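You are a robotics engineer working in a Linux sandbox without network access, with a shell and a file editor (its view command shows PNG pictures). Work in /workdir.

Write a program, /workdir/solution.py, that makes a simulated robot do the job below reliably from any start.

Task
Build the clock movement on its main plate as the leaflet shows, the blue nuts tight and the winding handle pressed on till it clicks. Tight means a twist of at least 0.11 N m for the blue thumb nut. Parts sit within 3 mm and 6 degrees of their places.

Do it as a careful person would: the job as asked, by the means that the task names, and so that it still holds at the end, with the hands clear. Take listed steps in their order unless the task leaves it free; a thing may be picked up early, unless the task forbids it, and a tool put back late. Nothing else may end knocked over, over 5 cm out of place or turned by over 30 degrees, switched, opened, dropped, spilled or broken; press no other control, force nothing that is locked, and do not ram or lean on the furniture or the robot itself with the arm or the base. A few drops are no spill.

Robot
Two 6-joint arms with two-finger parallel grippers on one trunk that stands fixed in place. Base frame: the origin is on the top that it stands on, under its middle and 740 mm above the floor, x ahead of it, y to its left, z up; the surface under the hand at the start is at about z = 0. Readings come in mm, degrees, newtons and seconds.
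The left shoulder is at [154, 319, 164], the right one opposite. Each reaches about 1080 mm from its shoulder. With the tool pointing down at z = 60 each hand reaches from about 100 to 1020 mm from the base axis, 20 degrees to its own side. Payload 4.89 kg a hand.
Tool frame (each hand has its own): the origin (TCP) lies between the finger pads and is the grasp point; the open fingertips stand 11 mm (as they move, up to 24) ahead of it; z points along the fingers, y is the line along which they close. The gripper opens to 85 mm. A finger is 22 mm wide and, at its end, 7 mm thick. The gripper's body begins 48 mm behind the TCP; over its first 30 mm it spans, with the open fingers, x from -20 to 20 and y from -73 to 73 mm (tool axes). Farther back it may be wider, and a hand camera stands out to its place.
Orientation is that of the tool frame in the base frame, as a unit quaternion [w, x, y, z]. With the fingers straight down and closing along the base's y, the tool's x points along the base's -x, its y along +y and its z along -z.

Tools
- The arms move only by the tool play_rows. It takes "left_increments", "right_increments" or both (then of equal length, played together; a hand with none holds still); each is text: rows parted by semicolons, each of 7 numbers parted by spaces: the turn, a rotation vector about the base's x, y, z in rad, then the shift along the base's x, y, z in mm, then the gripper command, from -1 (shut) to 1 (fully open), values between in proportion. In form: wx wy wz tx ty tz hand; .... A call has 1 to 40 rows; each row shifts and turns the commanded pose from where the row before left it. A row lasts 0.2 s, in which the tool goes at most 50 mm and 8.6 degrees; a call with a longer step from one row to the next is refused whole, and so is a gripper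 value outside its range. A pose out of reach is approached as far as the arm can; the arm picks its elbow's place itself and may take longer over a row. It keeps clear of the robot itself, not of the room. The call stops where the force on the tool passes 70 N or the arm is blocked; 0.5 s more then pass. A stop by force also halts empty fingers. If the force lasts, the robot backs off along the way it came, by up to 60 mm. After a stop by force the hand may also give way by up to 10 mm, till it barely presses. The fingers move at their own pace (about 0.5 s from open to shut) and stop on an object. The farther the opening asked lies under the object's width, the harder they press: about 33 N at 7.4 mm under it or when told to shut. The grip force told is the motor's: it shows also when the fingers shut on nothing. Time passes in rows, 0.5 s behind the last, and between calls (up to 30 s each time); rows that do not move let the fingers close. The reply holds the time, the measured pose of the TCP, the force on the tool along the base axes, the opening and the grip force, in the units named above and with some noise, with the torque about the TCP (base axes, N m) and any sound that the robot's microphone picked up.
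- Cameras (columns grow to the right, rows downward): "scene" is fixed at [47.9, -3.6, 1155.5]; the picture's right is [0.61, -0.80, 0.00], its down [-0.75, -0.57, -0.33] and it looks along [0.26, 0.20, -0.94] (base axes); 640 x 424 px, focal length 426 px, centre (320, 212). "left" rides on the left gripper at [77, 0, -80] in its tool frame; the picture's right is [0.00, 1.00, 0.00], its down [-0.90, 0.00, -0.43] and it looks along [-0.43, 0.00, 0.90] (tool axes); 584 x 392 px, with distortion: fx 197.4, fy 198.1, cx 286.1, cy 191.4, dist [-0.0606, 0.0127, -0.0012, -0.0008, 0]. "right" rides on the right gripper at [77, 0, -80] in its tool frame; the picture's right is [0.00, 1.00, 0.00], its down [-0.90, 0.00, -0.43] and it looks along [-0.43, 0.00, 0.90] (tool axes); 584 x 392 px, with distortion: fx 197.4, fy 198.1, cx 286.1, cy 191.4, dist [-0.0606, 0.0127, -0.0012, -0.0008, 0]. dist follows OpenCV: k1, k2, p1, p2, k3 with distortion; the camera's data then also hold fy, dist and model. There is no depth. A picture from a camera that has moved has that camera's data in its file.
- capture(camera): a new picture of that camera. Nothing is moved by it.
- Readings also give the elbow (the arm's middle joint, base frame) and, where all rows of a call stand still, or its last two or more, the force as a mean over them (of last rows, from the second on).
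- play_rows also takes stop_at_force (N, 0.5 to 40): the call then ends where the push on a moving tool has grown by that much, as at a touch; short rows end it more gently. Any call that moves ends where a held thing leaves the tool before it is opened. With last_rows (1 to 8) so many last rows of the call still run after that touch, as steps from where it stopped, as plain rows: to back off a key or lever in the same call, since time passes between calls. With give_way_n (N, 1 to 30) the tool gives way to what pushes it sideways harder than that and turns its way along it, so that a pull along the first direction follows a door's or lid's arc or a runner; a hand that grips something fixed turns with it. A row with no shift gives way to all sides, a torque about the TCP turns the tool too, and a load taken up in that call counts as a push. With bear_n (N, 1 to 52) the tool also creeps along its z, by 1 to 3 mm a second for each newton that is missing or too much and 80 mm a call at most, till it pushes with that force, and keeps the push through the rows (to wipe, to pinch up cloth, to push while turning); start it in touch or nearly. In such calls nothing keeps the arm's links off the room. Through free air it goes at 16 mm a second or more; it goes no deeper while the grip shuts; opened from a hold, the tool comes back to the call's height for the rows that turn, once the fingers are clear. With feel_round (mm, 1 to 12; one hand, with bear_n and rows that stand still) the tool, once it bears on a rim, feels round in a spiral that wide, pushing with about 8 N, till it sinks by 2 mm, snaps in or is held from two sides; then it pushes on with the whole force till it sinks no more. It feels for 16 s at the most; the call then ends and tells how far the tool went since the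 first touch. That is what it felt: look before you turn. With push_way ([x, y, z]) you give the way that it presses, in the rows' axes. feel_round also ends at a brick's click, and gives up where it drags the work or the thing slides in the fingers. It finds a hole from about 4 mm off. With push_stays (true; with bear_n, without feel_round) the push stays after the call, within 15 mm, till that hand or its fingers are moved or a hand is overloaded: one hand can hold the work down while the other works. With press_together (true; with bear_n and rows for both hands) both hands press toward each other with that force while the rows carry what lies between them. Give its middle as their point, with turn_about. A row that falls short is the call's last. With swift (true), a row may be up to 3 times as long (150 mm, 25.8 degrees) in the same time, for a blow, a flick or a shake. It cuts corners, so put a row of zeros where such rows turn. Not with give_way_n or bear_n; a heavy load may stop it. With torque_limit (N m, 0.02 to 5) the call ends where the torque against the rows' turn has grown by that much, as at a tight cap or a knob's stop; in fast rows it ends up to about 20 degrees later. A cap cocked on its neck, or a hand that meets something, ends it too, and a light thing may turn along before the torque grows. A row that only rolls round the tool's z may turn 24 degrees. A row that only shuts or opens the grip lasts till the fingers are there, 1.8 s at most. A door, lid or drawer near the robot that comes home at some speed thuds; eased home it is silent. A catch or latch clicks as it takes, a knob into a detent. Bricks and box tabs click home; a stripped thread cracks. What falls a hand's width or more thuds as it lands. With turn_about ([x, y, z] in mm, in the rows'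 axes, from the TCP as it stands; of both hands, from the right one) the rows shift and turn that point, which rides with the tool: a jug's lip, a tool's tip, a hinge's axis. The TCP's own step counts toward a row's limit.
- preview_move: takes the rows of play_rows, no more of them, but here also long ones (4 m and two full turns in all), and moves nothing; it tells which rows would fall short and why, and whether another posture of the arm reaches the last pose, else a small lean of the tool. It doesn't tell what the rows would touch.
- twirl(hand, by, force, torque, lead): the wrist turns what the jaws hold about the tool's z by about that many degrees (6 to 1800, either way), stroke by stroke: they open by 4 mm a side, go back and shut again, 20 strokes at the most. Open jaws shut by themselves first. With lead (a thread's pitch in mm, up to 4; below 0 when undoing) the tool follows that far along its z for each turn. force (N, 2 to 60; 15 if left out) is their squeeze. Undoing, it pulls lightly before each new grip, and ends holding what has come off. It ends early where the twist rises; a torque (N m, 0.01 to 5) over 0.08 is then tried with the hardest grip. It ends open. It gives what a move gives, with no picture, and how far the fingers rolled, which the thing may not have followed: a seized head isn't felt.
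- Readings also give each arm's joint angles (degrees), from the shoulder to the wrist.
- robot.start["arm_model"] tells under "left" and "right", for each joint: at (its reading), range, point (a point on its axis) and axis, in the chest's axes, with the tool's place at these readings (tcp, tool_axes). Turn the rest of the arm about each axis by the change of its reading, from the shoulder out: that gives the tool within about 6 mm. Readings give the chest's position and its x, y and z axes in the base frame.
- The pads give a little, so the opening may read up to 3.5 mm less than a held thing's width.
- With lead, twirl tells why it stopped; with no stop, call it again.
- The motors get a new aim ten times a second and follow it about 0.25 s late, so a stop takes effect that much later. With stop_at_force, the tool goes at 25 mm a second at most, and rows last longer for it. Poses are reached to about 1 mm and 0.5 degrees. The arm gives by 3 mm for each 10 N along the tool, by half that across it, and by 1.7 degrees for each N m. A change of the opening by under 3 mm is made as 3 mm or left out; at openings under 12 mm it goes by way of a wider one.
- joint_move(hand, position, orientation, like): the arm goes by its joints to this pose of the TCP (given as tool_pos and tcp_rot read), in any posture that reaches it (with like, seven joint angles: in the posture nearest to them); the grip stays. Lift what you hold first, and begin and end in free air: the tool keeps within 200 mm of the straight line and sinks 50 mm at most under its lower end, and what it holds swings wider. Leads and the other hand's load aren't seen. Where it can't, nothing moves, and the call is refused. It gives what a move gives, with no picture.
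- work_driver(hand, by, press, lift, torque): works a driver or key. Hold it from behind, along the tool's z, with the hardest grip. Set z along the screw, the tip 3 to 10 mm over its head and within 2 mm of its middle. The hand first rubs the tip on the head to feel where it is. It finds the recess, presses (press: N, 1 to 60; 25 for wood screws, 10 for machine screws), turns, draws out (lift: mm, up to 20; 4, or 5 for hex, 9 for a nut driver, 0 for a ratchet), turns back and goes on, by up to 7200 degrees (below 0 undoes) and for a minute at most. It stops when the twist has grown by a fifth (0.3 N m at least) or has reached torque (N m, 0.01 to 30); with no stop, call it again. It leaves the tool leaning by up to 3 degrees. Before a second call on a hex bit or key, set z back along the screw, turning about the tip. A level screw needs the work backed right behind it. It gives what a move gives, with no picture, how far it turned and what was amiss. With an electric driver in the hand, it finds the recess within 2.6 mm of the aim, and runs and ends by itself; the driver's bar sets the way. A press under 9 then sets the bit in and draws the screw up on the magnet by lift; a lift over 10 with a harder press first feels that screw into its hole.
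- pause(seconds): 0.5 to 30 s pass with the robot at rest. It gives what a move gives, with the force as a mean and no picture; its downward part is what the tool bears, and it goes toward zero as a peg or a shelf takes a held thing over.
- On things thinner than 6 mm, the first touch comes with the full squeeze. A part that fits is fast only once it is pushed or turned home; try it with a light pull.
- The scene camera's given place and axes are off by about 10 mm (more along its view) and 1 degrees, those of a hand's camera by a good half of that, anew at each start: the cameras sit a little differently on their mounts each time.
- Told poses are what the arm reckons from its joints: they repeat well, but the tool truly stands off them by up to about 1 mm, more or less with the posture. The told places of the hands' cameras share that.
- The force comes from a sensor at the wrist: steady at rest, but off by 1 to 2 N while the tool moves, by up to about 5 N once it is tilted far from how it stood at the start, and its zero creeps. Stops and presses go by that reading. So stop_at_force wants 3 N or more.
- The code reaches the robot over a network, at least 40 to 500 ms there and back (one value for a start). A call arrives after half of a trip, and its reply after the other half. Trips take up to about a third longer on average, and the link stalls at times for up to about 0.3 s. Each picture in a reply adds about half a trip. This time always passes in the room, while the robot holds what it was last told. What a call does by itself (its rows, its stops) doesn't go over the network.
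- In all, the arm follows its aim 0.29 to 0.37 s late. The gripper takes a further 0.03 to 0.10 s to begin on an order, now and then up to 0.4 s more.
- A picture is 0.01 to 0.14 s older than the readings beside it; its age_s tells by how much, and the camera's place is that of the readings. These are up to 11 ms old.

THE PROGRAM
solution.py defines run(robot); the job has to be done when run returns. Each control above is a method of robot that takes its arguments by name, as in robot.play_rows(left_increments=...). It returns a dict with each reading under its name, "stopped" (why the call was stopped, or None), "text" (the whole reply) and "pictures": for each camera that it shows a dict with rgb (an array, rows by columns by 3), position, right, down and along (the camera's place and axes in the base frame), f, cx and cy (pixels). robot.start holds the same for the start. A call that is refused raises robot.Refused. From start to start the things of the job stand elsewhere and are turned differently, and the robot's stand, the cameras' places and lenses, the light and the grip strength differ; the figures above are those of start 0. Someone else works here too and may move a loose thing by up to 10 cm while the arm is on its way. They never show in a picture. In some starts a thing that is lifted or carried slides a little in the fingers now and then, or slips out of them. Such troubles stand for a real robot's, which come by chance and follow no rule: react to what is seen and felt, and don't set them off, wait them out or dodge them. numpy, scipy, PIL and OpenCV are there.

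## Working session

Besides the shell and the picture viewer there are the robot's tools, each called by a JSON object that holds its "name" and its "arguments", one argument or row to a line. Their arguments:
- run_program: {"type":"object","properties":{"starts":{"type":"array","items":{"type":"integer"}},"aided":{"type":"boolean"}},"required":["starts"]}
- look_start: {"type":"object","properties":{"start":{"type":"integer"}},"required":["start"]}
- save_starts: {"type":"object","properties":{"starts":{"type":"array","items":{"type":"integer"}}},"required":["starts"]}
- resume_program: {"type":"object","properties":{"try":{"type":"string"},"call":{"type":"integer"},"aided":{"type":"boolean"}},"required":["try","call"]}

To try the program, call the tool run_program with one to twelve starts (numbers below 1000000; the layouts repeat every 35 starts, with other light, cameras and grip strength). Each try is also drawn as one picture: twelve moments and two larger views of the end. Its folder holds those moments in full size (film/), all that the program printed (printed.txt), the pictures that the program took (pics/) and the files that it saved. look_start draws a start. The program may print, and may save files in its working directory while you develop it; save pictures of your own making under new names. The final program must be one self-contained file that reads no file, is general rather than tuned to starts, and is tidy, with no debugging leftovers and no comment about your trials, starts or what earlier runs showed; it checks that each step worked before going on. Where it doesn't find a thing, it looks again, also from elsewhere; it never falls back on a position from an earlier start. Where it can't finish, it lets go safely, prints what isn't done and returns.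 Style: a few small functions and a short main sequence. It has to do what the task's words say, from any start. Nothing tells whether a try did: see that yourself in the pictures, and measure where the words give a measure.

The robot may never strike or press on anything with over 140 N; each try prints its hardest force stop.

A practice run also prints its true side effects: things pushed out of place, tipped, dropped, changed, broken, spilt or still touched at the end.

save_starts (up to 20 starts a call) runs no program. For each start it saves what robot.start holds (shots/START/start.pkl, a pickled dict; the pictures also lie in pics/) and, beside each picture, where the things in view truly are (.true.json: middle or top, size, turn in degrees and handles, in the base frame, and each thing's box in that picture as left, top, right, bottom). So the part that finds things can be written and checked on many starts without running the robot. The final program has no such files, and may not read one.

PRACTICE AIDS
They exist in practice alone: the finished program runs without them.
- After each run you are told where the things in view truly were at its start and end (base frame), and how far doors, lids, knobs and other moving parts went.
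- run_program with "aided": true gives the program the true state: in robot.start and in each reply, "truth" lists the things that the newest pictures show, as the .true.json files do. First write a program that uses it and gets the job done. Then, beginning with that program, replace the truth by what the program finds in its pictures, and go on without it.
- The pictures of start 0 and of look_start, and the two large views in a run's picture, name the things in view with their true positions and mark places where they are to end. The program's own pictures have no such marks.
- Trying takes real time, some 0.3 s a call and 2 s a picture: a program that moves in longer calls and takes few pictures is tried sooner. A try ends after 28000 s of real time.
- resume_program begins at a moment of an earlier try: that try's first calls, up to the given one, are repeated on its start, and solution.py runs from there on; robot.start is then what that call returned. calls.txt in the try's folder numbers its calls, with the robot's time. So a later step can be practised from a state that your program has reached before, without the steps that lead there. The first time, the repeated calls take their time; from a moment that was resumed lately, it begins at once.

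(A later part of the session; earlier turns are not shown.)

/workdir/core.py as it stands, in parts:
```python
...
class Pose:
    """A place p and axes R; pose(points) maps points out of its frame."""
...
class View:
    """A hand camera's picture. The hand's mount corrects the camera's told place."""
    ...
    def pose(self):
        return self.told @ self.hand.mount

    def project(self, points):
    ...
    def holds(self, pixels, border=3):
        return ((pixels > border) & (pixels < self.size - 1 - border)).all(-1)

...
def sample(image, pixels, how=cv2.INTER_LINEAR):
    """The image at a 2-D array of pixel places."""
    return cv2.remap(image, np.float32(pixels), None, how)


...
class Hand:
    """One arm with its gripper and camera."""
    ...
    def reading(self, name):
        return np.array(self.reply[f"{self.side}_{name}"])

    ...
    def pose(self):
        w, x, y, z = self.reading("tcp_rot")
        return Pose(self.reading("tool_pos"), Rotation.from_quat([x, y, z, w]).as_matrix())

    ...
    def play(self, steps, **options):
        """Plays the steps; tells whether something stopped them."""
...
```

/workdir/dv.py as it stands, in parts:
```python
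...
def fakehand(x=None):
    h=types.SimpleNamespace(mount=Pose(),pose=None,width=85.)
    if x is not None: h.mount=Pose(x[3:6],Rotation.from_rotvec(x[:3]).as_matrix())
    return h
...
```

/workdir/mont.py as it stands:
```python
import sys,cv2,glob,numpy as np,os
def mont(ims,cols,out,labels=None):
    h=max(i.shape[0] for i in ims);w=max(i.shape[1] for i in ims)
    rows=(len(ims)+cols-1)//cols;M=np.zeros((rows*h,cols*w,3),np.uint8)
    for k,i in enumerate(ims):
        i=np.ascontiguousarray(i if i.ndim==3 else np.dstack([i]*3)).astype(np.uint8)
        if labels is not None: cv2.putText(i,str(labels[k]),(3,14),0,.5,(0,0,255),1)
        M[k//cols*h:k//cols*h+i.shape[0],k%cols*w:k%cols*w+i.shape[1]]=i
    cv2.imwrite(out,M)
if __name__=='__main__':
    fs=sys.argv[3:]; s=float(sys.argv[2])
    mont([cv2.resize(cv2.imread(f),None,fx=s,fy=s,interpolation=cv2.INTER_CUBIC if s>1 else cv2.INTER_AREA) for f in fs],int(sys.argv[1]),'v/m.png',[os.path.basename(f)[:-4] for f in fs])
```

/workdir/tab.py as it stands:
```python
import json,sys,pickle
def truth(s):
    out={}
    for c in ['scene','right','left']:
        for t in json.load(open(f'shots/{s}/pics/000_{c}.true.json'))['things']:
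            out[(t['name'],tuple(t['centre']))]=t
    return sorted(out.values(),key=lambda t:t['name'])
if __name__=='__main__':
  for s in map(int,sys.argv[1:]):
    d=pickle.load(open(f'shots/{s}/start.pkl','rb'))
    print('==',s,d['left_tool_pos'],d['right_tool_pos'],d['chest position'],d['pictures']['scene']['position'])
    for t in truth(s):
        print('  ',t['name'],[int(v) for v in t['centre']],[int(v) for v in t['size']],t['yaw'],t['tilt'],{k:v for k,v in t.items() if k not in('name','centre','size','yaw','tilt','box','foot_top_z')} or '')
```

View /workdir/v/m.png

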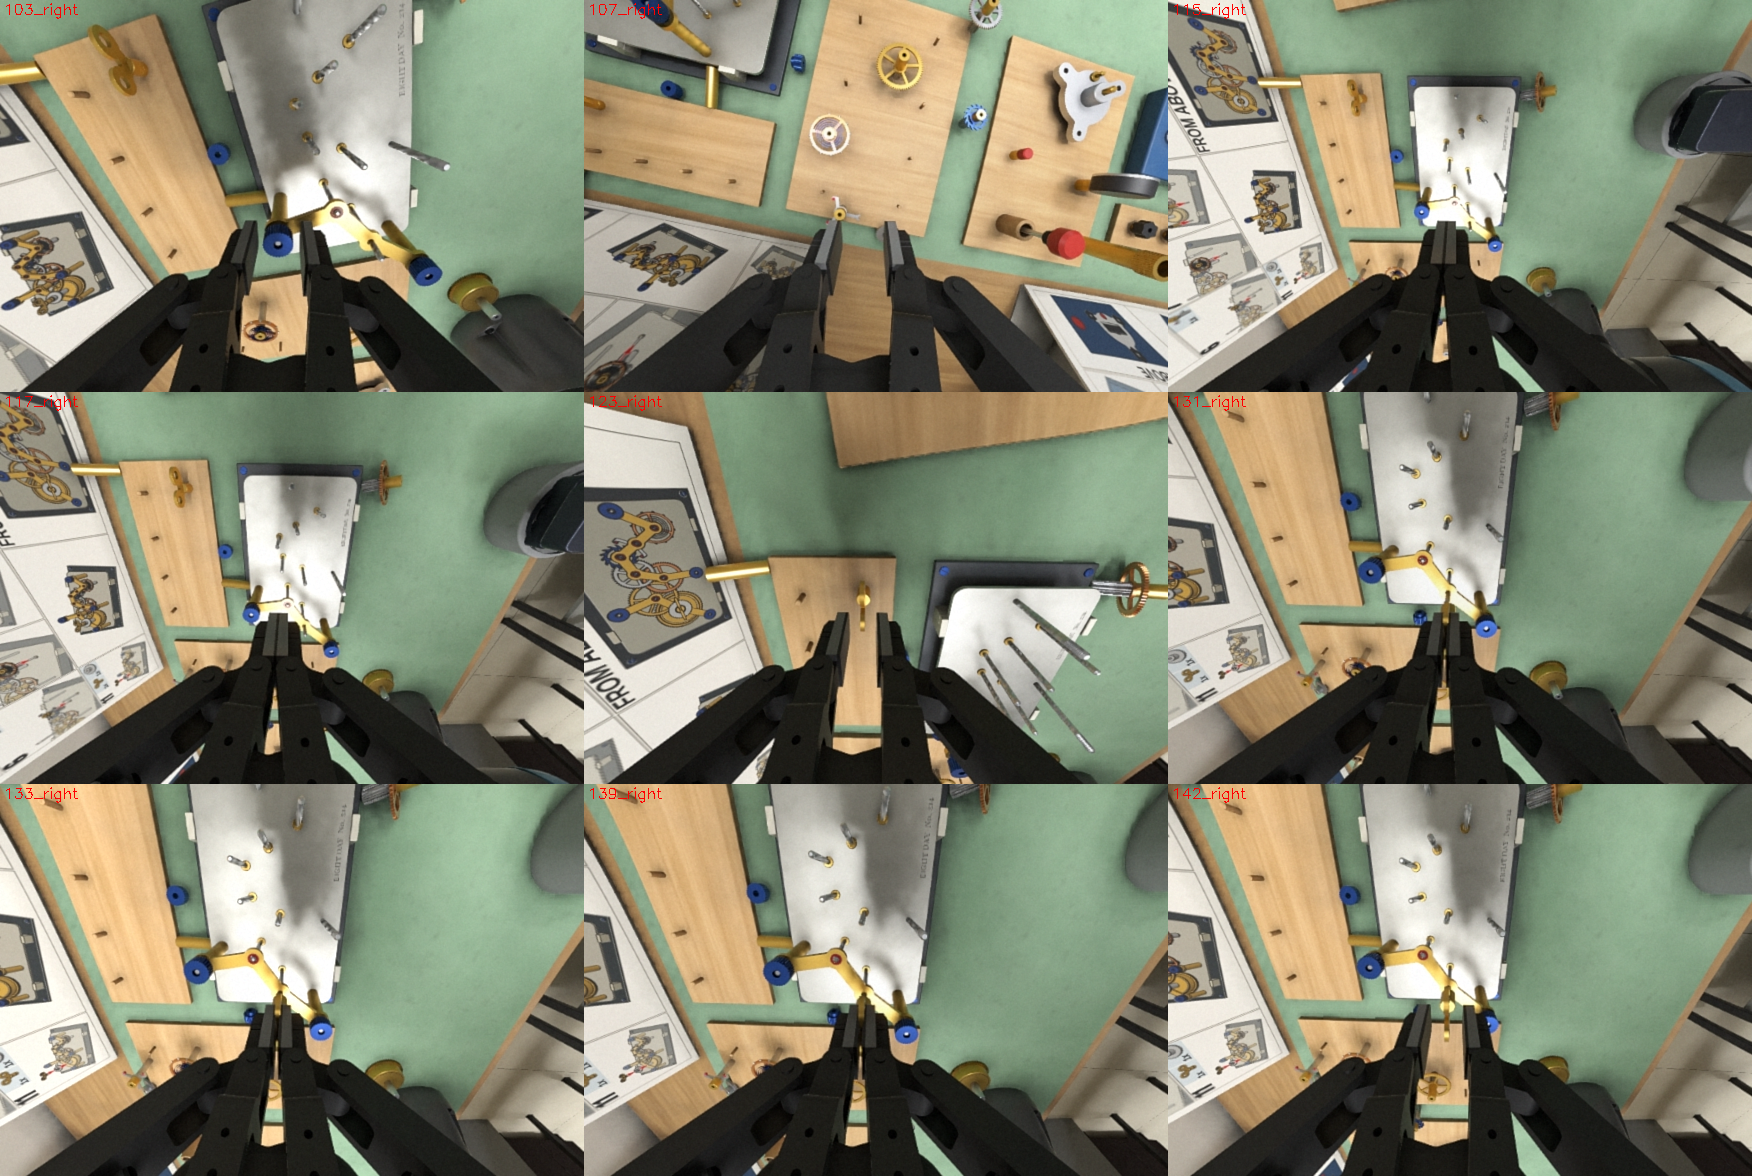

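View /workdir/runs/011_start0/film.png

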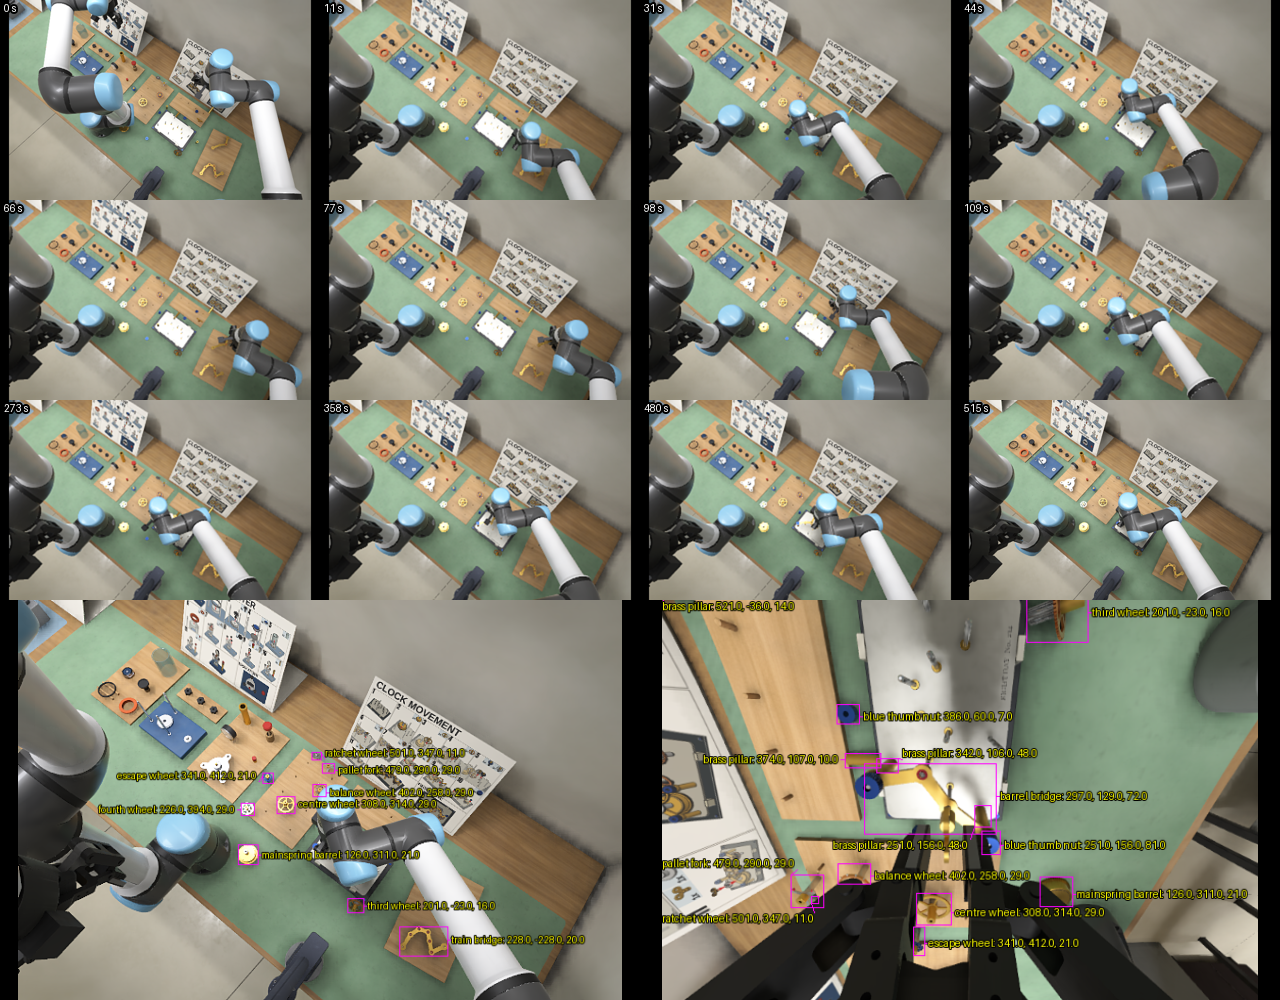

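```bash
cd /workdir && cat > solution.py <<'E'
import sys,time; sys.path.insert(0,'/workdir')
from core import *
np.set_printoptions(precision=2,suppress=True,linewidth=200)
def run(robot):
    R=Hand(robot,'right'); R.opening=0
    print(R.pose.p)
    for i in range(9):
        R.play([np.array([0,0,-1.5,0,0,0]),np.zeros(6),np.zeros(6)])
        print(R.pose.p,R.reading('ft_force'),{k:v for k,v in R.reply.items() if not k.startswith(('left','right','chest','text','truth','pictures'))})
        if R.reading('ft_force')[2]>22: break
    print(R.reply['text'][-300:])
    for i in range(5):
        R.play([np.array([0,0,2,0,0,0]),np.zeros(6),np.zeros(6)])
        print(R.pose.p,R.reading('ft_force'),{k:v for k,v in R.reply.items() if not k.startswith(('left','right','chest','text','truth','pictures'))})
E
echo
```

```text
(no output)
```

{"name": "resume_program", "arguments": {
  "try": "011_start0",
  "call": 105,
  "aided": true
}}

```text
start 0: the program ran to its end; ended at 523 s after 14 calls; force stops 0; side effects: mv key is still touched; picture: runs/012_start0/film.png
truly, at the start (base frame, mm): mainspring barrel middle [126.0, 311.0, 21.0], turned -10.0 degrees; centre wheel middle [308.0, 314.0, 29.0], turned -37.0 degrees; third wheel middle [201.0, -23.0, 16.0], turned 137.0 degrees; escape wheel middle [341.0, 412.0, 21.0], turned 172.0 degrees; pallet fork middle [479.0, 290.0, 29.0], turned -92.0 degrees; balance wheel middle [402.0, 258.0, 29.0], turned -90.0 degrees; ratchet wheel middle [501.0, 347.0, 11.0], turned -103.0 degrees; barrel bridge middle [389.0, -183.0, 20.0], turned -82.0 degrees; train bridge middle [228.0, -228.0, 20.0], turned -82.0 degrees; brass pillar middle [310.0, -74.0, 22.0], turned 165.0 degrees; brass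 pillar middle [521.0, -36.0, 15.0], turned -40.0 degrees; brass pillar middle [372.0, 183.0, 22.0], turned 127.0 degrees; brass pillar middle [374.0, 107.0, 10.0], turned 65.0 degrees; blue thumb nut middle [386.0, 60.0, 7.0], turned 46.0 degrees; blue thumb nut middle [461.0, 27.0, 15.0], turned -76.0 degrees; blue thumb nut middle [156.0, 162.0, 7.0], turned 178.0 degrees
truly, at the end (base frame, mm): mainspring barrel middle [126.0, 311.0, 21.0], turned -10.0 degrees; centre wheel middle [308.0, 314.0, 29.0], turned -37.0 degrees; third wheel middle [201.0, -23.0, 16.0], turned 137.0 degrees; fourth wheel middle [226.0, 394.0, 29.0], turned 165.0 degrees; escape wheel middle [341.0, 412.0, 21.0], turned 172.0 degrees; pallet fork middle [479.0, 290.0, 29.0], turned -92.0 degrees; balance wheel middle [402.0, 258.0, 29.0], turned -90.0 degrees; ratchet wheel middle [501.0, 347.0, 11.0], turned -103.0 degrees; barrel bridge middle [297.0, 129.0, 72.0], turned -90.0 degrees; train bridge middle [228.0, -228.0, 20.0], turned -82.0 degrees; brass pillar middle [251.0, 156.0, 48.0], turned 71.0 degrees; brass pillar middle [521.0, -36.0, 14.0], turned -40.0 degrees; brass pillar middle [342.0, 106.0, 48.0], turned 36.0 degrees; brass pillar middle [374.0, 107.0, 10.0], turned 65.0 degrees; blue thumb nut middle [386.0, 60.0, 7.0], turned 46.0 degrees; blue thumb nut middle [251.0, 156.0, 81.0], turned -145.0 degrees
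[283.4 127.4 143.8]
[283.4 127.6 142.7] [-0.3 -0.6  1.3] {'stopped': None, 'time': 500.8}
[283.3 127.4 140.9] [-0.3 -0.6  1.8] {'stopped': None, 'time': 502.5}
[283.2 127.5 140. ] [-0.5 -0.3  1.2] {'stopped': None, 'time': 504.3}
[283.5 127.3 137.6] [-0.3 -0.2  1.6] {'stopped': None, 'time': 506.0}
[283.4 127.4 136.3] [-0.5 -0.5  1.1] {'stopped': None, 'time': 507.8}
[283.5 127.3 135.8] [-0.1 -1.2  2.3] {'stopped': None, 'time': 509.4}
[283.7 126.9 135.3] [ 0.  -2.3  5.3] {'stopped': None, 'time': 511.1}
[283.9 126.7 132.5] [ 0.5 -1.8  2.5] {'stopped': None, 'time': 512.8}
[283.8 126.8 132.5] [ 1.3 -4.3  6. ] {'stopped': None, 'time': 514.5}
width: 3.0
right_gripper_force: 27.7
right_joint angles: [54.8, 18.6, 0.0, 100.7, 118.9, 90.3, -35.6]
right_elbow: [132.0, -304.9, 567.1]
right joints allow a turn about the tool's z of: [210.0, -140.0]
chest position: [0.1, 0.1, 164.1]
chest axes: [[1.0, 0.0, 0.0], [0.0, 1.0, 0.0], [0.0, 0.0, 1.0]]
[283.8 126.8 132.5] [ 1.8 -3.4  1.9] {'stopped': None, 'time': 516.1}
[283.8 126.7 134.5] [ 0.4 -1.1  0. ] {'stopped': None, 'time': 517.7}
[283.2 127.4 136.5] [ 0.1 -0.5  0.2] {'stopped': None, 'time': 519.4}
[283.1 127.2 138.3] [ 0.1 -0.8  0.7] {'stopped': None, 'time': 521.1}
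[283.2 127.3 140.2] [ 0.  -0.8  0.6] {'stopped': None, 'time': 522.8}
```

```bash
cd /workdir && sed -i 's/range(9)/range(15)/' solution.py
```

```text
(no output)
```

{"name": "resume_program", "arguments": {
  "try": "011_start0",
  "call": 105,
  "aided": true
}}

```text
start 0: the program ran to its end; ended at 531 s after 19 calls; force stops 0; side effects: mv key is still touched; picture: runs/013_start0/film.png
truly, at the start (base frame, mm): mainspring barrel middle [126.0, 311.0, 21.0], turned -10.0 degrees; centre wheel middle [308.0, 314.0, 29.0], turned -37.0 degrees; third wheel middle [201.0, -23.0, 16.0], turned 137.0 degrees; escape wheel middle [341.0, 412.0, 21.0], turned 172.0 degrees; pallet fork middle [479.0, 290.0, 29.0], turned -92.0 degrees; balance wheel middle [402.0, 258.0, 29.0], turned -90.0 degrees; ratchet wheel middle [501.0, 347.0, 11.0], turned -103.0 degrees; barrel bridge middle [389.0, -183.0, 20.0], turned -82.0 degrees; train bridge middle [228.0, -228.0, 20.0], turned -82.0 degrees; brass pillar middle [310.0, -74.0, 22.0], turned 165.0 degrees; brass pillar middle [521.0, -36.0, 15.0], turned -40.0 degrees; brass pillar middle [372.0, 183.0, 22.0], turned 127.0 degrees; brass pillar middle [374.0, 107.0, 10.0], turned 65.0 degrees; blue thumb nut middle [386.0, 60.0, 7.0], turned 46.0 degrees; blue thumb nut middle [461.0, 27.0, 15.0], turned -76.0 degrees; blue thumb nut middle [156.0, 162.0, 7.0], turned 178.0 degrees
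truly, at the end (base frame, mm): mainspring barrel middle [126.0, 311.0, 21.0], turned -10.0 degrees; centre wheel middle [308.0, 314.0, 29.0], turned -37.0 degrees; third wheel middle [201.0, -23.0, 16.0], turned 137.0 degrees; fourth wheel middle [226.0, 394.0, 29.0], turned 165.0 degrees; escape wheel middle [341.0, 412.0, 21.0], turned 172.0 degrees; pallet fork middle [479.0, 290.0, 29.0], turned -92.0 degrees; balance wheel middle [402.0, 258.0, 29.0], turned -90.0 degrees; ratchet wheel middle [501.0, 347.0, 11.0], turned -103.0 degrees; barrel bridge middle [297.0, 129.0, 72.0], turned -90.0 degrees; train bridge middle [228.0, -228.0, 20.0], turned -82.0 degrees; brass pillar middle [251.0, 156.0, 48.0], turned 71.0 degrees; brass pillar middle [521.0, -36.0, 14.0], turned -40.0 degrees; brass pillar middle [342.0, 106.0, 48.0], turned 36.0 degrees; brass pillar middle [374.0, 107.0, 10.0], turned 65.0 degrees; blue thumb nut middle [386.0, 60.0, 7.0], turned 46.0 degrees; blue thumb nut middle [251.0, 156.0, 81.0], turned -145.0 degrees
[283.3 127.5 143.7]
[283.4 127.4 142.7] [-0.3 -0.6  1.3] {'stopped': None, 'time': 500.8}
[283.3 127.3 141.1] [-0.3 -0.6  1.8] {'stopped': None, 'time': 502.5}
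[283.4 127.4 139.8] [-0.5 -0.3  1.2] {'stopped': None, 'time': 504.3}
[283.3 127.5 137.5] [-0.3 -0.2  1.6] {'stopped': None, 'time': 506.0}
[283.3 127.3 136.5] [-0.5 -0.5  1.1] {'stopped': None, 'time': 507.8}
[283.4 127.3 135.7] [-0.1 -1.2  2.3] {'stopped': None, 'time': 509.4}
[283.6 126.9 135.2] [ 0.  -2.3  5.3] {'stopped': None, 'time': 511.1}
[283.6 126.7 132.4] [ 0.5 -1.8  2.5] {'stopped': None, 'time': 512.8}
[283.5 126.8 132.4] [ 1.3 -4.3  6. ] {'stopped': None, 'time': 514.5}
[283.6 126.8 132.4] [ 0.9 -5.1  8.7] {'stopped': None, 'time': 516.1}
[283.6 126.8 132.3] [ 0.7 -6.2 12.8] {'stopped': None, 'time': 517.7}
[283.7 126.8 132.2] [ 0.  -6.5 15.7] {'stopped': None, 'time': 519.4}
[283.8 126.9 132.2] [-0.6 -7.9 20.7] {'stopped': None, 'time': 521.1}
[283.8 126.9 132.1] [-1.3 -8.4 23. ] {'stopped': None, 'time': 522.8}
ht_gripper_force: 28.0
right_joint angles: [54.8, 18.6, 0.0, 100.7, 118.9, 90.4, -35.6]
right_elbow: [133.0, -305.0, 566.9]
right joints allow a turn about the tool's z of: [210.0, -140.0]
chest position: [0.1, 0.1, 164.1]
chest axes: [[1.0, 0.0, 0.0002], [0.0, 1.0, 0.0001], [-0.0002, -0.0001, 1.0]]
[283.8 126.9 132.1] [-0.5 -7.5 18.1] {'stopped': None, 'time': 524.4}
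[283.8 126.9 132.2] [ 0.4 -6.2 13.8] {'stopped': None, 'time': 526.1}
[283.8 126.9 132.3] [ 0.8 -5.4  9.2] {'stopped': None, 'time': 527.8}
[283.8 126.9 132.3] [ 1.  -4.6  6.8] {'stopped': None, 'time': 529.4}
[283.7 126.9 132.4] [ 2.  -3.4  2.3] {'stopped': None, 'time': 531.1}
```

```bash
cd /workdir && sed -i 's/range(15)/range(28)/; s/>22: break/>47: break/; s/range(5)/range(12)/' solution.py
```

```text
(no output)
```

{"name": "resume_program", "arguments": {
  "try": "011_start0",
  "call": 105,
  "aided": true
}}

```text
start 0: the program ran to its end; ended at 563 s after 38 calls; force stops 0; side effects: mv key is still touched; picture: runs/014_start0/film.png
truly, at the start (base frame, mm): mainspring barrel middle [126.0, 311.0, 21.0], turned -10.0 degrees; centre wheel middle [308.0, 314.0, 29.0], turned -37.0 degrees; third wheel middle [201.0, -23.0, 16.0], turned 137.0 degrees; escape wheel middle [341.0, 412.0, 21.0], turned 172.0 degrees; pallet fork middle [479.0, 290.0, 29.0], turned -92.0 degrees; balance wheel middle [402.0, 258.0, 29.0], turned -90.0 degrees; ratchet wheel middle [501.0, 347.0, 11.0], turned -103.0 degrees; barrel bridge middle [389.0, -183.0, 20.0], turned -82.0 degrees; train bridge middle [228.0, -228.0, 20.0], turned -82.0 degrees; brass pillar middle [310.0, -74.0, 22.0], turned 165.0 degrees; brass pillar middle [521.0, -36.0, 15.0], turned -40.0 degrees; brass pillar middle [372.0, 183.0, 22.0], turned 127.0 degrees; brass pillar middle [374.0, 107.0, 10.0], turned 65.0 degrees; blue thumb nut middle [386.0, 60.0, 7.0], turned 46.0 degrees; blue thumb nut middle [461.0, 27.0, 15.0], turned -76.0 degrees; blue thumb nut middle [156.0, 162.0, 7.0], turned 178.0 degrees
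truly, at the end (base frame, mm): mainspring barrel middle [126.0, 311.0, 21.0], turned -10.0 degrees; centre wheel middle [308.0, 314.0, 29.0], turned -37.0 degrees; third wheel middle [201.0, -23.0, 16.0], turned 137.0 degrees; fourth wheel middle [226.0, 394.0, 29.0], turned 165.0 degrees; escape wheel middle [341.0, 412.0, 21.0], turned 172.0 degrees; pallet fork middle [479.0, 290.0, 29.0], turned -92.0 degrees; balance wheel middle [402.0, 258.0, 29.0], turned -90.0 degrees; ratchet wheel middle [501.0, 347.0, 11.0], turned -103.0 degrees; barrel bridge middle [297.0, 129.0, 72.0], turned -90.0 degrees; train bridge middle [228.0, -228.0, 20.0], turned -82.0 degrees; brass pillar middle [251.0, 156.0, 48.0], turned 71.0 degrees; brass pillar middle [342.0, 106.0, 48.0], turned 36.0 degrees; brass pillar middle [374.0, 107.0, 10.0], turned 65.0 degrees; blue thumb nut middle [386.0, 60.0, 7.0], turned 46.0 degrees; blue thumb nut middle [251.0, 156.0, 81.0], turned -145.0 degrees; blue thumb nut middle [342.0, 106.0, 81.0], turned -165.0 degrees
11.1}
[283.6 126.7 132.4] [ 0.5 -1.8  2.5] {'stopped': None, 'time': 512.8}
[283.5 126.8 132.4] [ 1.3 -4.3  6. ] {'stopped': None, 'time': 514.5}
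[283.6 126.8 132.4] [ 0.9 -5.1  8.7] {'stopped': None, 'time': 516.1}
[283.6 126.8 132.3] [ 0.7 -6.2 12.8] {'stopped': None, 'time': 517.7}
[283.7 126.8 132.2] [ 0.  -6.5 15.7] {'stopped': None, 'time': 519.4}
[283.8 126.9 132.2] [-0.6 -7.9 20.7] {'stopped': None, 'time': 521.1}
[283.8 126.9 132.1] [-1.3 -8.4 23. ] {'stopped': None, 'time': 522.8}
[284.  126.9 131.2] [ -1.7 -10.1  24.7] {'stopped': None, 'time': 524.4, 'heard': 'snap'}
[284.  126.9 131.1] [-1.9 -9.8 27. ] {'stopped': None, 'time': 526.1}
[284.1 127.1 130. ] [-2.4 -9.7 27.5] {'stopped': None, 'time': 527.8}
[284.1 127.4 128.8] [-4.1 -7.1 28.3] {'stopped': None, 'time': 529.4}
[284.1 127.8 127.2] [-3.8 -7.3 28.6] {'stopped': None, 'time': 531.1}
[284.1 128.  126.2] [-1.4 -5.5 28.6] {'stopped': None, 'time': 532.8}
[284.1 128.  126. ] [-1.7 -6.8 31. ] {'stopped': None, 'time': 534.5}
[284.1 128.  125.9] [-2.3 -8.  35.9] {'stopped': None, 'time': 536.2}
[284.1 128.  125.9] [-2.6 -8.5 37.7] {'stopped': None, 'time': 538.0}
[284.1 128.  125.9] [-3.6 -9.7 42.9] {'stopped': None, 'time': 539.7}
[284.1 128.1 125.9] [-3.9 -9.9 45.1] {'stopped': None, 'time': 541.3}
[284.1 128.1 125.9] [ -4.6 -11.1  50.1] {'stopped': None, 'time': 543.0}
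t_gripper_force: 28.0
right_joint angles: [54.7, 19.0, 0.0, 101.4, 120.4, 90.1, -35.6]
right_elbow: [134.1, -302.9, 566.0]
right joints allow a turn about the tool's z of: [210.0, -140.0]
chest position: [-0.0, 0.1, 164.1]
chest axes: [[1.0, 0.0, 0.0005], [0.0, 1.0, 0.0002], [-0.0005, -0.0002, 1.0]]
[284.1 128.1 125.9] [ -3.6 -10.3  45.1] {'stopped': None, 'time': 544.6}
[284.1 128.1 125.9] [-3.4 -8.9 40.8] {'stopped': None, 'time': 546.3}
[284.1 128.1 125.9] [-2.1 -8.  36. ] {'stopped': None, 'time': 548.0}
[284.2 128.1 125.9] [-1.9 -7.  31. ] {'stopped': None, 'time': 549.6}
[284.2 128.1 125.9] [-1.  -5.8 26.3] {'stopped': None, 'time': 551.3}
[284.2 128.1 125.9] [-0.1 -4.5 21.7] {'stopped': None, 'time': 553.0}
[284.2 128.1 125.9] [ 0.4 -3.3 16.9] {'stopped': None, 'time': 554.6}
[284.1 128.  125.9] [ 1.2 -3.  12.8] {'stopped': None, 'time': 556.3}
[284.1 128.  125.9] [ 2.  -1.5  7.2] {'stopped': None, 'time': 558.0}
[284.1 128.  125.9] [2.7 0.3 3.1] {'stopped': None, 'time': 559.8}
[284.1 128.  125.9] [ 3.4  1.4 -1.7] {'stopped': None, 'time': 561.5}
[284.1 128.  125.9] [ 3.9  2.6 -6.4] {'stopped': None, 'time': 563.1}
```

```bash
cd /workdir
python3 - <<'E'
import cv2,glob
from mont import mont
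mont([cv2.imread(f'shots/{s}/pics/000_scene.png') for s in (1,2,3,5,8,11,14,17,21,25,29,33)],3,'v/m.png',(1,2,3,5,8,11,14,17,21,25,29,33))
E
```

```text
(no output)
```

View /workdir/v/m.png

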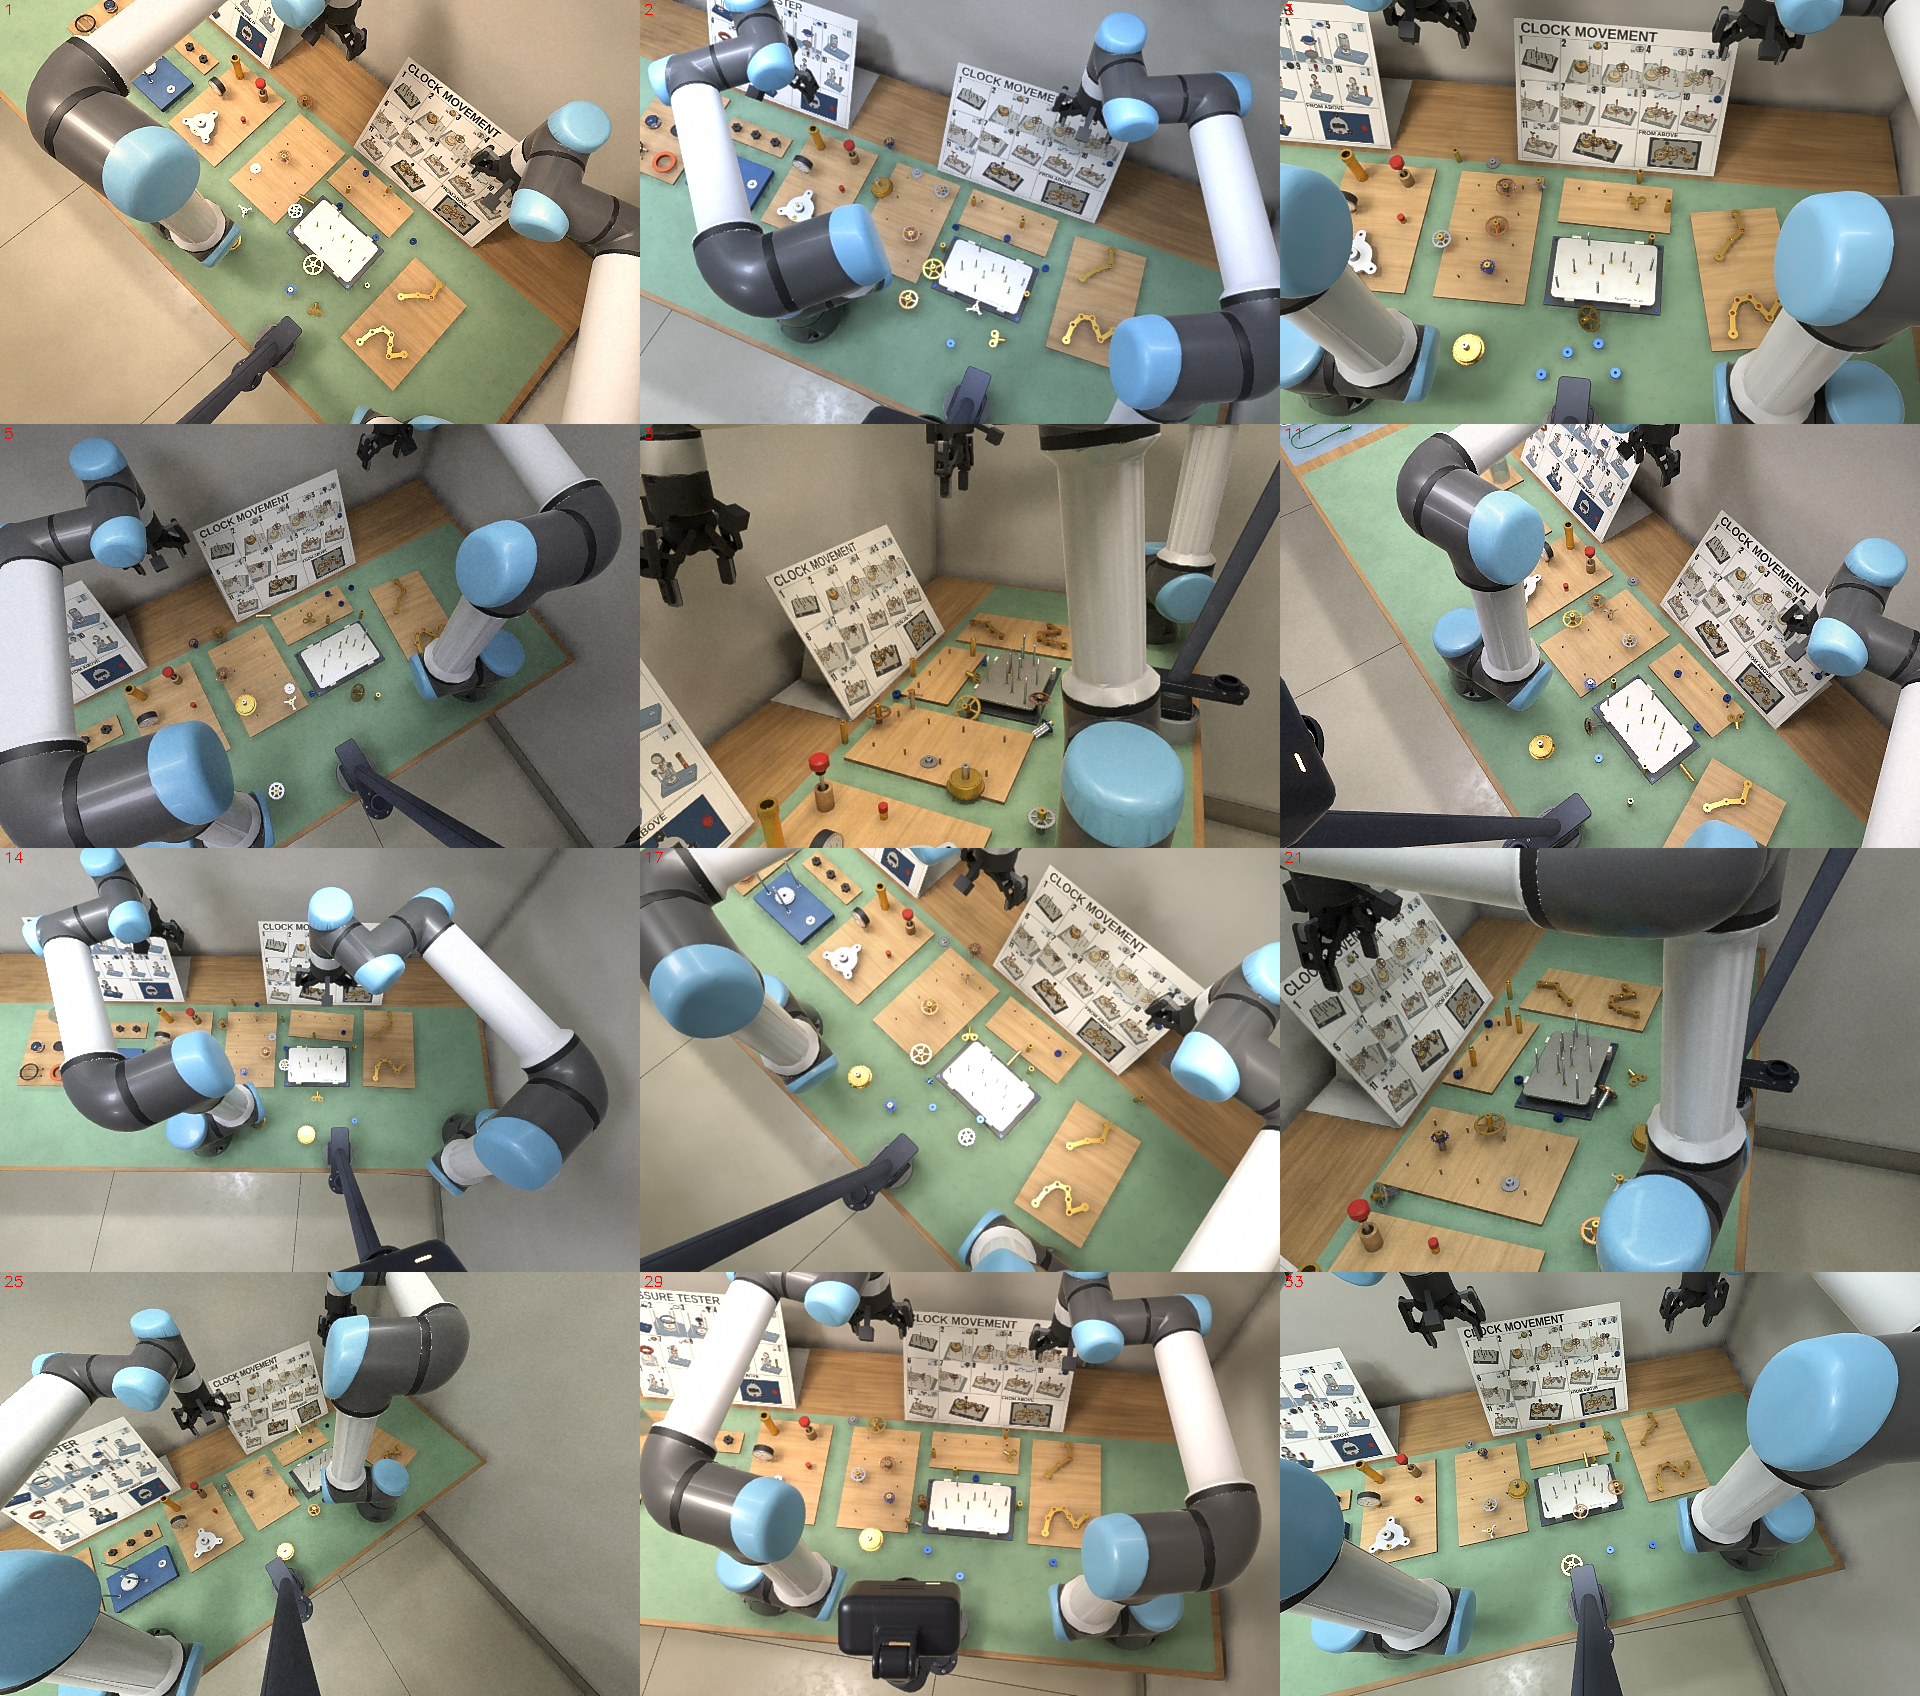

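```bash
cd /workdir && cat > t.py <<'E'
from dv import *
from tab import truth
h=fakehand();out={};ims=[]
X,Y=np.meshgrid(np.arange(-100,700,3.),np.arange(-800,600,3.),indexing='ij')
for s in range(35):
    d=pickle.load(open(f'shots/{s}/start.pkl','rb'));acc=0;n=0
    for cam in ('scene','right','left'):
        h.pose=Pose();v=View(d['pictures'][cam],h)
        px=v.project(np.stack([X,Y,0*X+20],-1));im=np.log(sample(v.rgb,px)+8.);ok=v.holds(px)
        if cam!='scene': ok&=px[...,1]<250
        g=im[...,1]-(im[...,0]+im[...,2])/2
        ch=np.stack([im[...,0]-im[...,1],im[...,2]-im[...,1]],-1)
        top=ok&(ch[...,0]<np.percentile(ch[ok][:,0],15));mat=np.median(ch[top],0);L=im.mean(-1)-np.median(im.mean(-1)[top])
        c=ch-mat;m=np.exp(-(c**2).sum(-1)/.08**2)*ok;grey=np.exp(-((c-[.23,.17])**2).sum(-1)/.12**2)*ok
        f=lambda a,w,hh:cv2.boxFilter(np.float32(a),-1,(w//3,hh//3),normalize=False)*9
        dark=(L<-.35)*ok*(1-m)
        sc=f(grey*(L>-.3),190,117)/190/117+2*(f(dark,230,150)-f(dark,190,117))/(230*150-190*117)+(f(m,270,190)-f(m,230,150))/(270*190-230*150)-f(m,220,140)/220/140*2
        acc=acc+sc*(X>200)*(X<380)*(Y>-400)*(Y<160)*(1.5 if cam=='scene' else 1)
    i=np.unravel_index(acc.argmax(),acc.shape);out[s]=(X[i],Y[i])
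    b=[t['centre'] for t in truth(s) if 'bridge' in t['name']]
    print(s,out[s],round(float(acc.max()),2),np.array(b)[:,:2]-out[s] if b else '',sep=' ',end='\n') if 0 else print(s,int(X[i]),int(Y[i]),round(float(acc.max()),2),(np.array(b)[:,:2]-out[s]).astype(int).tolist() if b else '')
pickle.dump(out,open('plates0.pkl','wb'))
E
python3 t.py
```

```text
0 275 70 3.74 [[114, -253], [-47, -298]]
1 266 91 1.83 [[79, -268], [-87, -286]]
2 281 70 3.74 [[141, -237], [-23, -270]]
3 290 -17 1.65 [[104, -251], [-56, -300]]
4 293 -320 3.41 [[13, -257]]
5 311 -116 1.26 [[59, -266], [-108, -271]]
6 296 -41 3.2 [[75, -220], [-88, -255]]
7 305 76 2.44 [[32, -275], [-135, -288]]
8 290 -20 1.77 [[144, -235], [-22, -259]]
9 236 16 4.48 [[123, -229], [-42, -258]]
10 308 85 3.33 [[26, -307], [-135, -260]]
11 293 52 3.39 [[38, -213]]
12 287 -26 3.15 [[98, -233], [-68, -252]]
13 284 7 3.28 [[162, -268], [82, -297], [-1, -305]]
14 293 79 3.0 [[152, -243], [-14, -258]]
15 314 -8 3.46 [[84, -283], [-83, -276]]
16 215 16 3.79 [[110, -206], [-49, -258]]
17 296 -23 3.33 [[73, -260], [-86, -311]]
18 290 58 3.64 [[91, -259], [-75, -280]]
19 239 -77 2.4 [[146, -221], [-13, -273]]
20 278 -44 3.15 [[176, -215], [11, -243]]
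21 293 -17 4.65 [[107, -260], [-60, -269]]
22 377 13 0.78 [[-11, -211], [-166, -273]]
23 296 -8 1.62 [[66, -263], [-100, -282]]
24 305 -71 0.66 [[94, -225], [-73, -237]]
25 299 -332 1.99 [[29, -224], [-126, -289]]
26 287 -17 4.33 [[150, -231], [-16, -253]]
27 299 61 2.79 [[119, -241], [-49, -238]]
28 296 -26 1.53 [[66, -261], [-101, -267]]
29 296 -29 3.48 [[144, -215], [-22, -237]]
30 248 67 1.85 [[110, -249], [-57, -255]]
31 296 73 4.51 [[128, -221], [-37, -249]]
32 302 -14 3.25 [[144, -241], [-19, -279]]
33 293 -29 2.28 [[154, -245], [-11, -270]]
34 302 -35 3.04 [[80, -268], [-84, -236]]
```

```bash
cd /workdir && cat > t.py <<'E'
from dv import *
from tab import truth
P=pickle.load(open('plates0.pkl','rb'))
im=np.full((1000,2200,3),255,np.uint8)
col={'mainspring barrel':(0,150,200),'brass pillar':(0,200,255),'blue thumb nut':(255,0,0),'barrel bridge':(0,120,0),'train bridge':(0,120,0)}
for k,rel in enumerate((1,0)):
  f=lambda x,y:(int(550+1100*k-y*(1 if rel else .85)),int((450 if rel else 750)-x*1.2))
  for s in range(35):
    if s in(22,24) and rel: continue
    for t in truth(s):
        x,y=np.array(t['centre'][:2])-(P[s] if rel else 0)
        cv2.circle(im,f(x,y),5,col.get(t['name'],(0,0,0)),-1 if t['tilt']>8 else 1)
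        if t['foot_top_z'][0]>12 and 'bridge' not in t['name'] or t['centre'][0]<90: print(s,t['name'],t['centre'],t['tilt'],(x,y) if rel else '') if rel else 0
  if rel:
    cv2.rectangle(im,f(71,112),f(-71,-112),(0,0,255))
  else:
    for y in(-420,420): cv2.circle(im,f(60,y),70,(0,0,255))
    cv2.circle(im,f(0,0),40,(0,0,255))
  for a in range(-500,501,100): cv2.putText(im,str(a),f(-330 if rel else -100,a),0,.5,(0,0,0)); cv2.putText(im,str(a),f(a,530),0,.5,(0,0,0))
cv2.imwrite('v/m.png',im)
E
python3 t.py | sed 's/np.float64//g'
```

```text
4 mainspring barrel [77.0, -172.0, 21.0] 0 ((-216.0), (148.0))
5 fourth wheel [63.0, 194.0, 21.0] 0 ((-248.0), (310.0))
9 escape wheel [85.0, 261.0, 21.0] 0 ((-151.0), (245.0))
9 mainspring barrel [38.0, 110.0, 21.0] 0 ((-198.0), (94.0))
11 mainspring barrel [74.0, 174.0, 21.0] 0 ((-219.0), (122.0))
12 fourth wheel [78.0, 90.0, 21.0] 0 ((-209.0), (116.0))
14 mainspring barrel [59.0, 104.0, 21.0] 0 ((-234.0), (25.0))
15 mainspring barrel [47.0, 190.0, 21.0] 0 ((-267.0), (198.0))
16 blue thumb nut [24.0, 201.0, 7.0] 0 ((-191.0), (185.0))
19 balance wheel [82.0, -47.0, 21.0] 0 ((-157.0), (30.0))
19 centre wheel [28.0, 241.0, 21.0] 0 ((-211.0), (318.0))
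19 fourth wheel [14.0, 103.0, 21.0] 0 ((-225.0), (180.0))
30 third wheel [27.0, 207.0, 21.0] 0 ((-221.0), (140.0))
34 mainspring barrel [72.0, 202.0, 21.0] 0 ((-230.0), (237.0))
```

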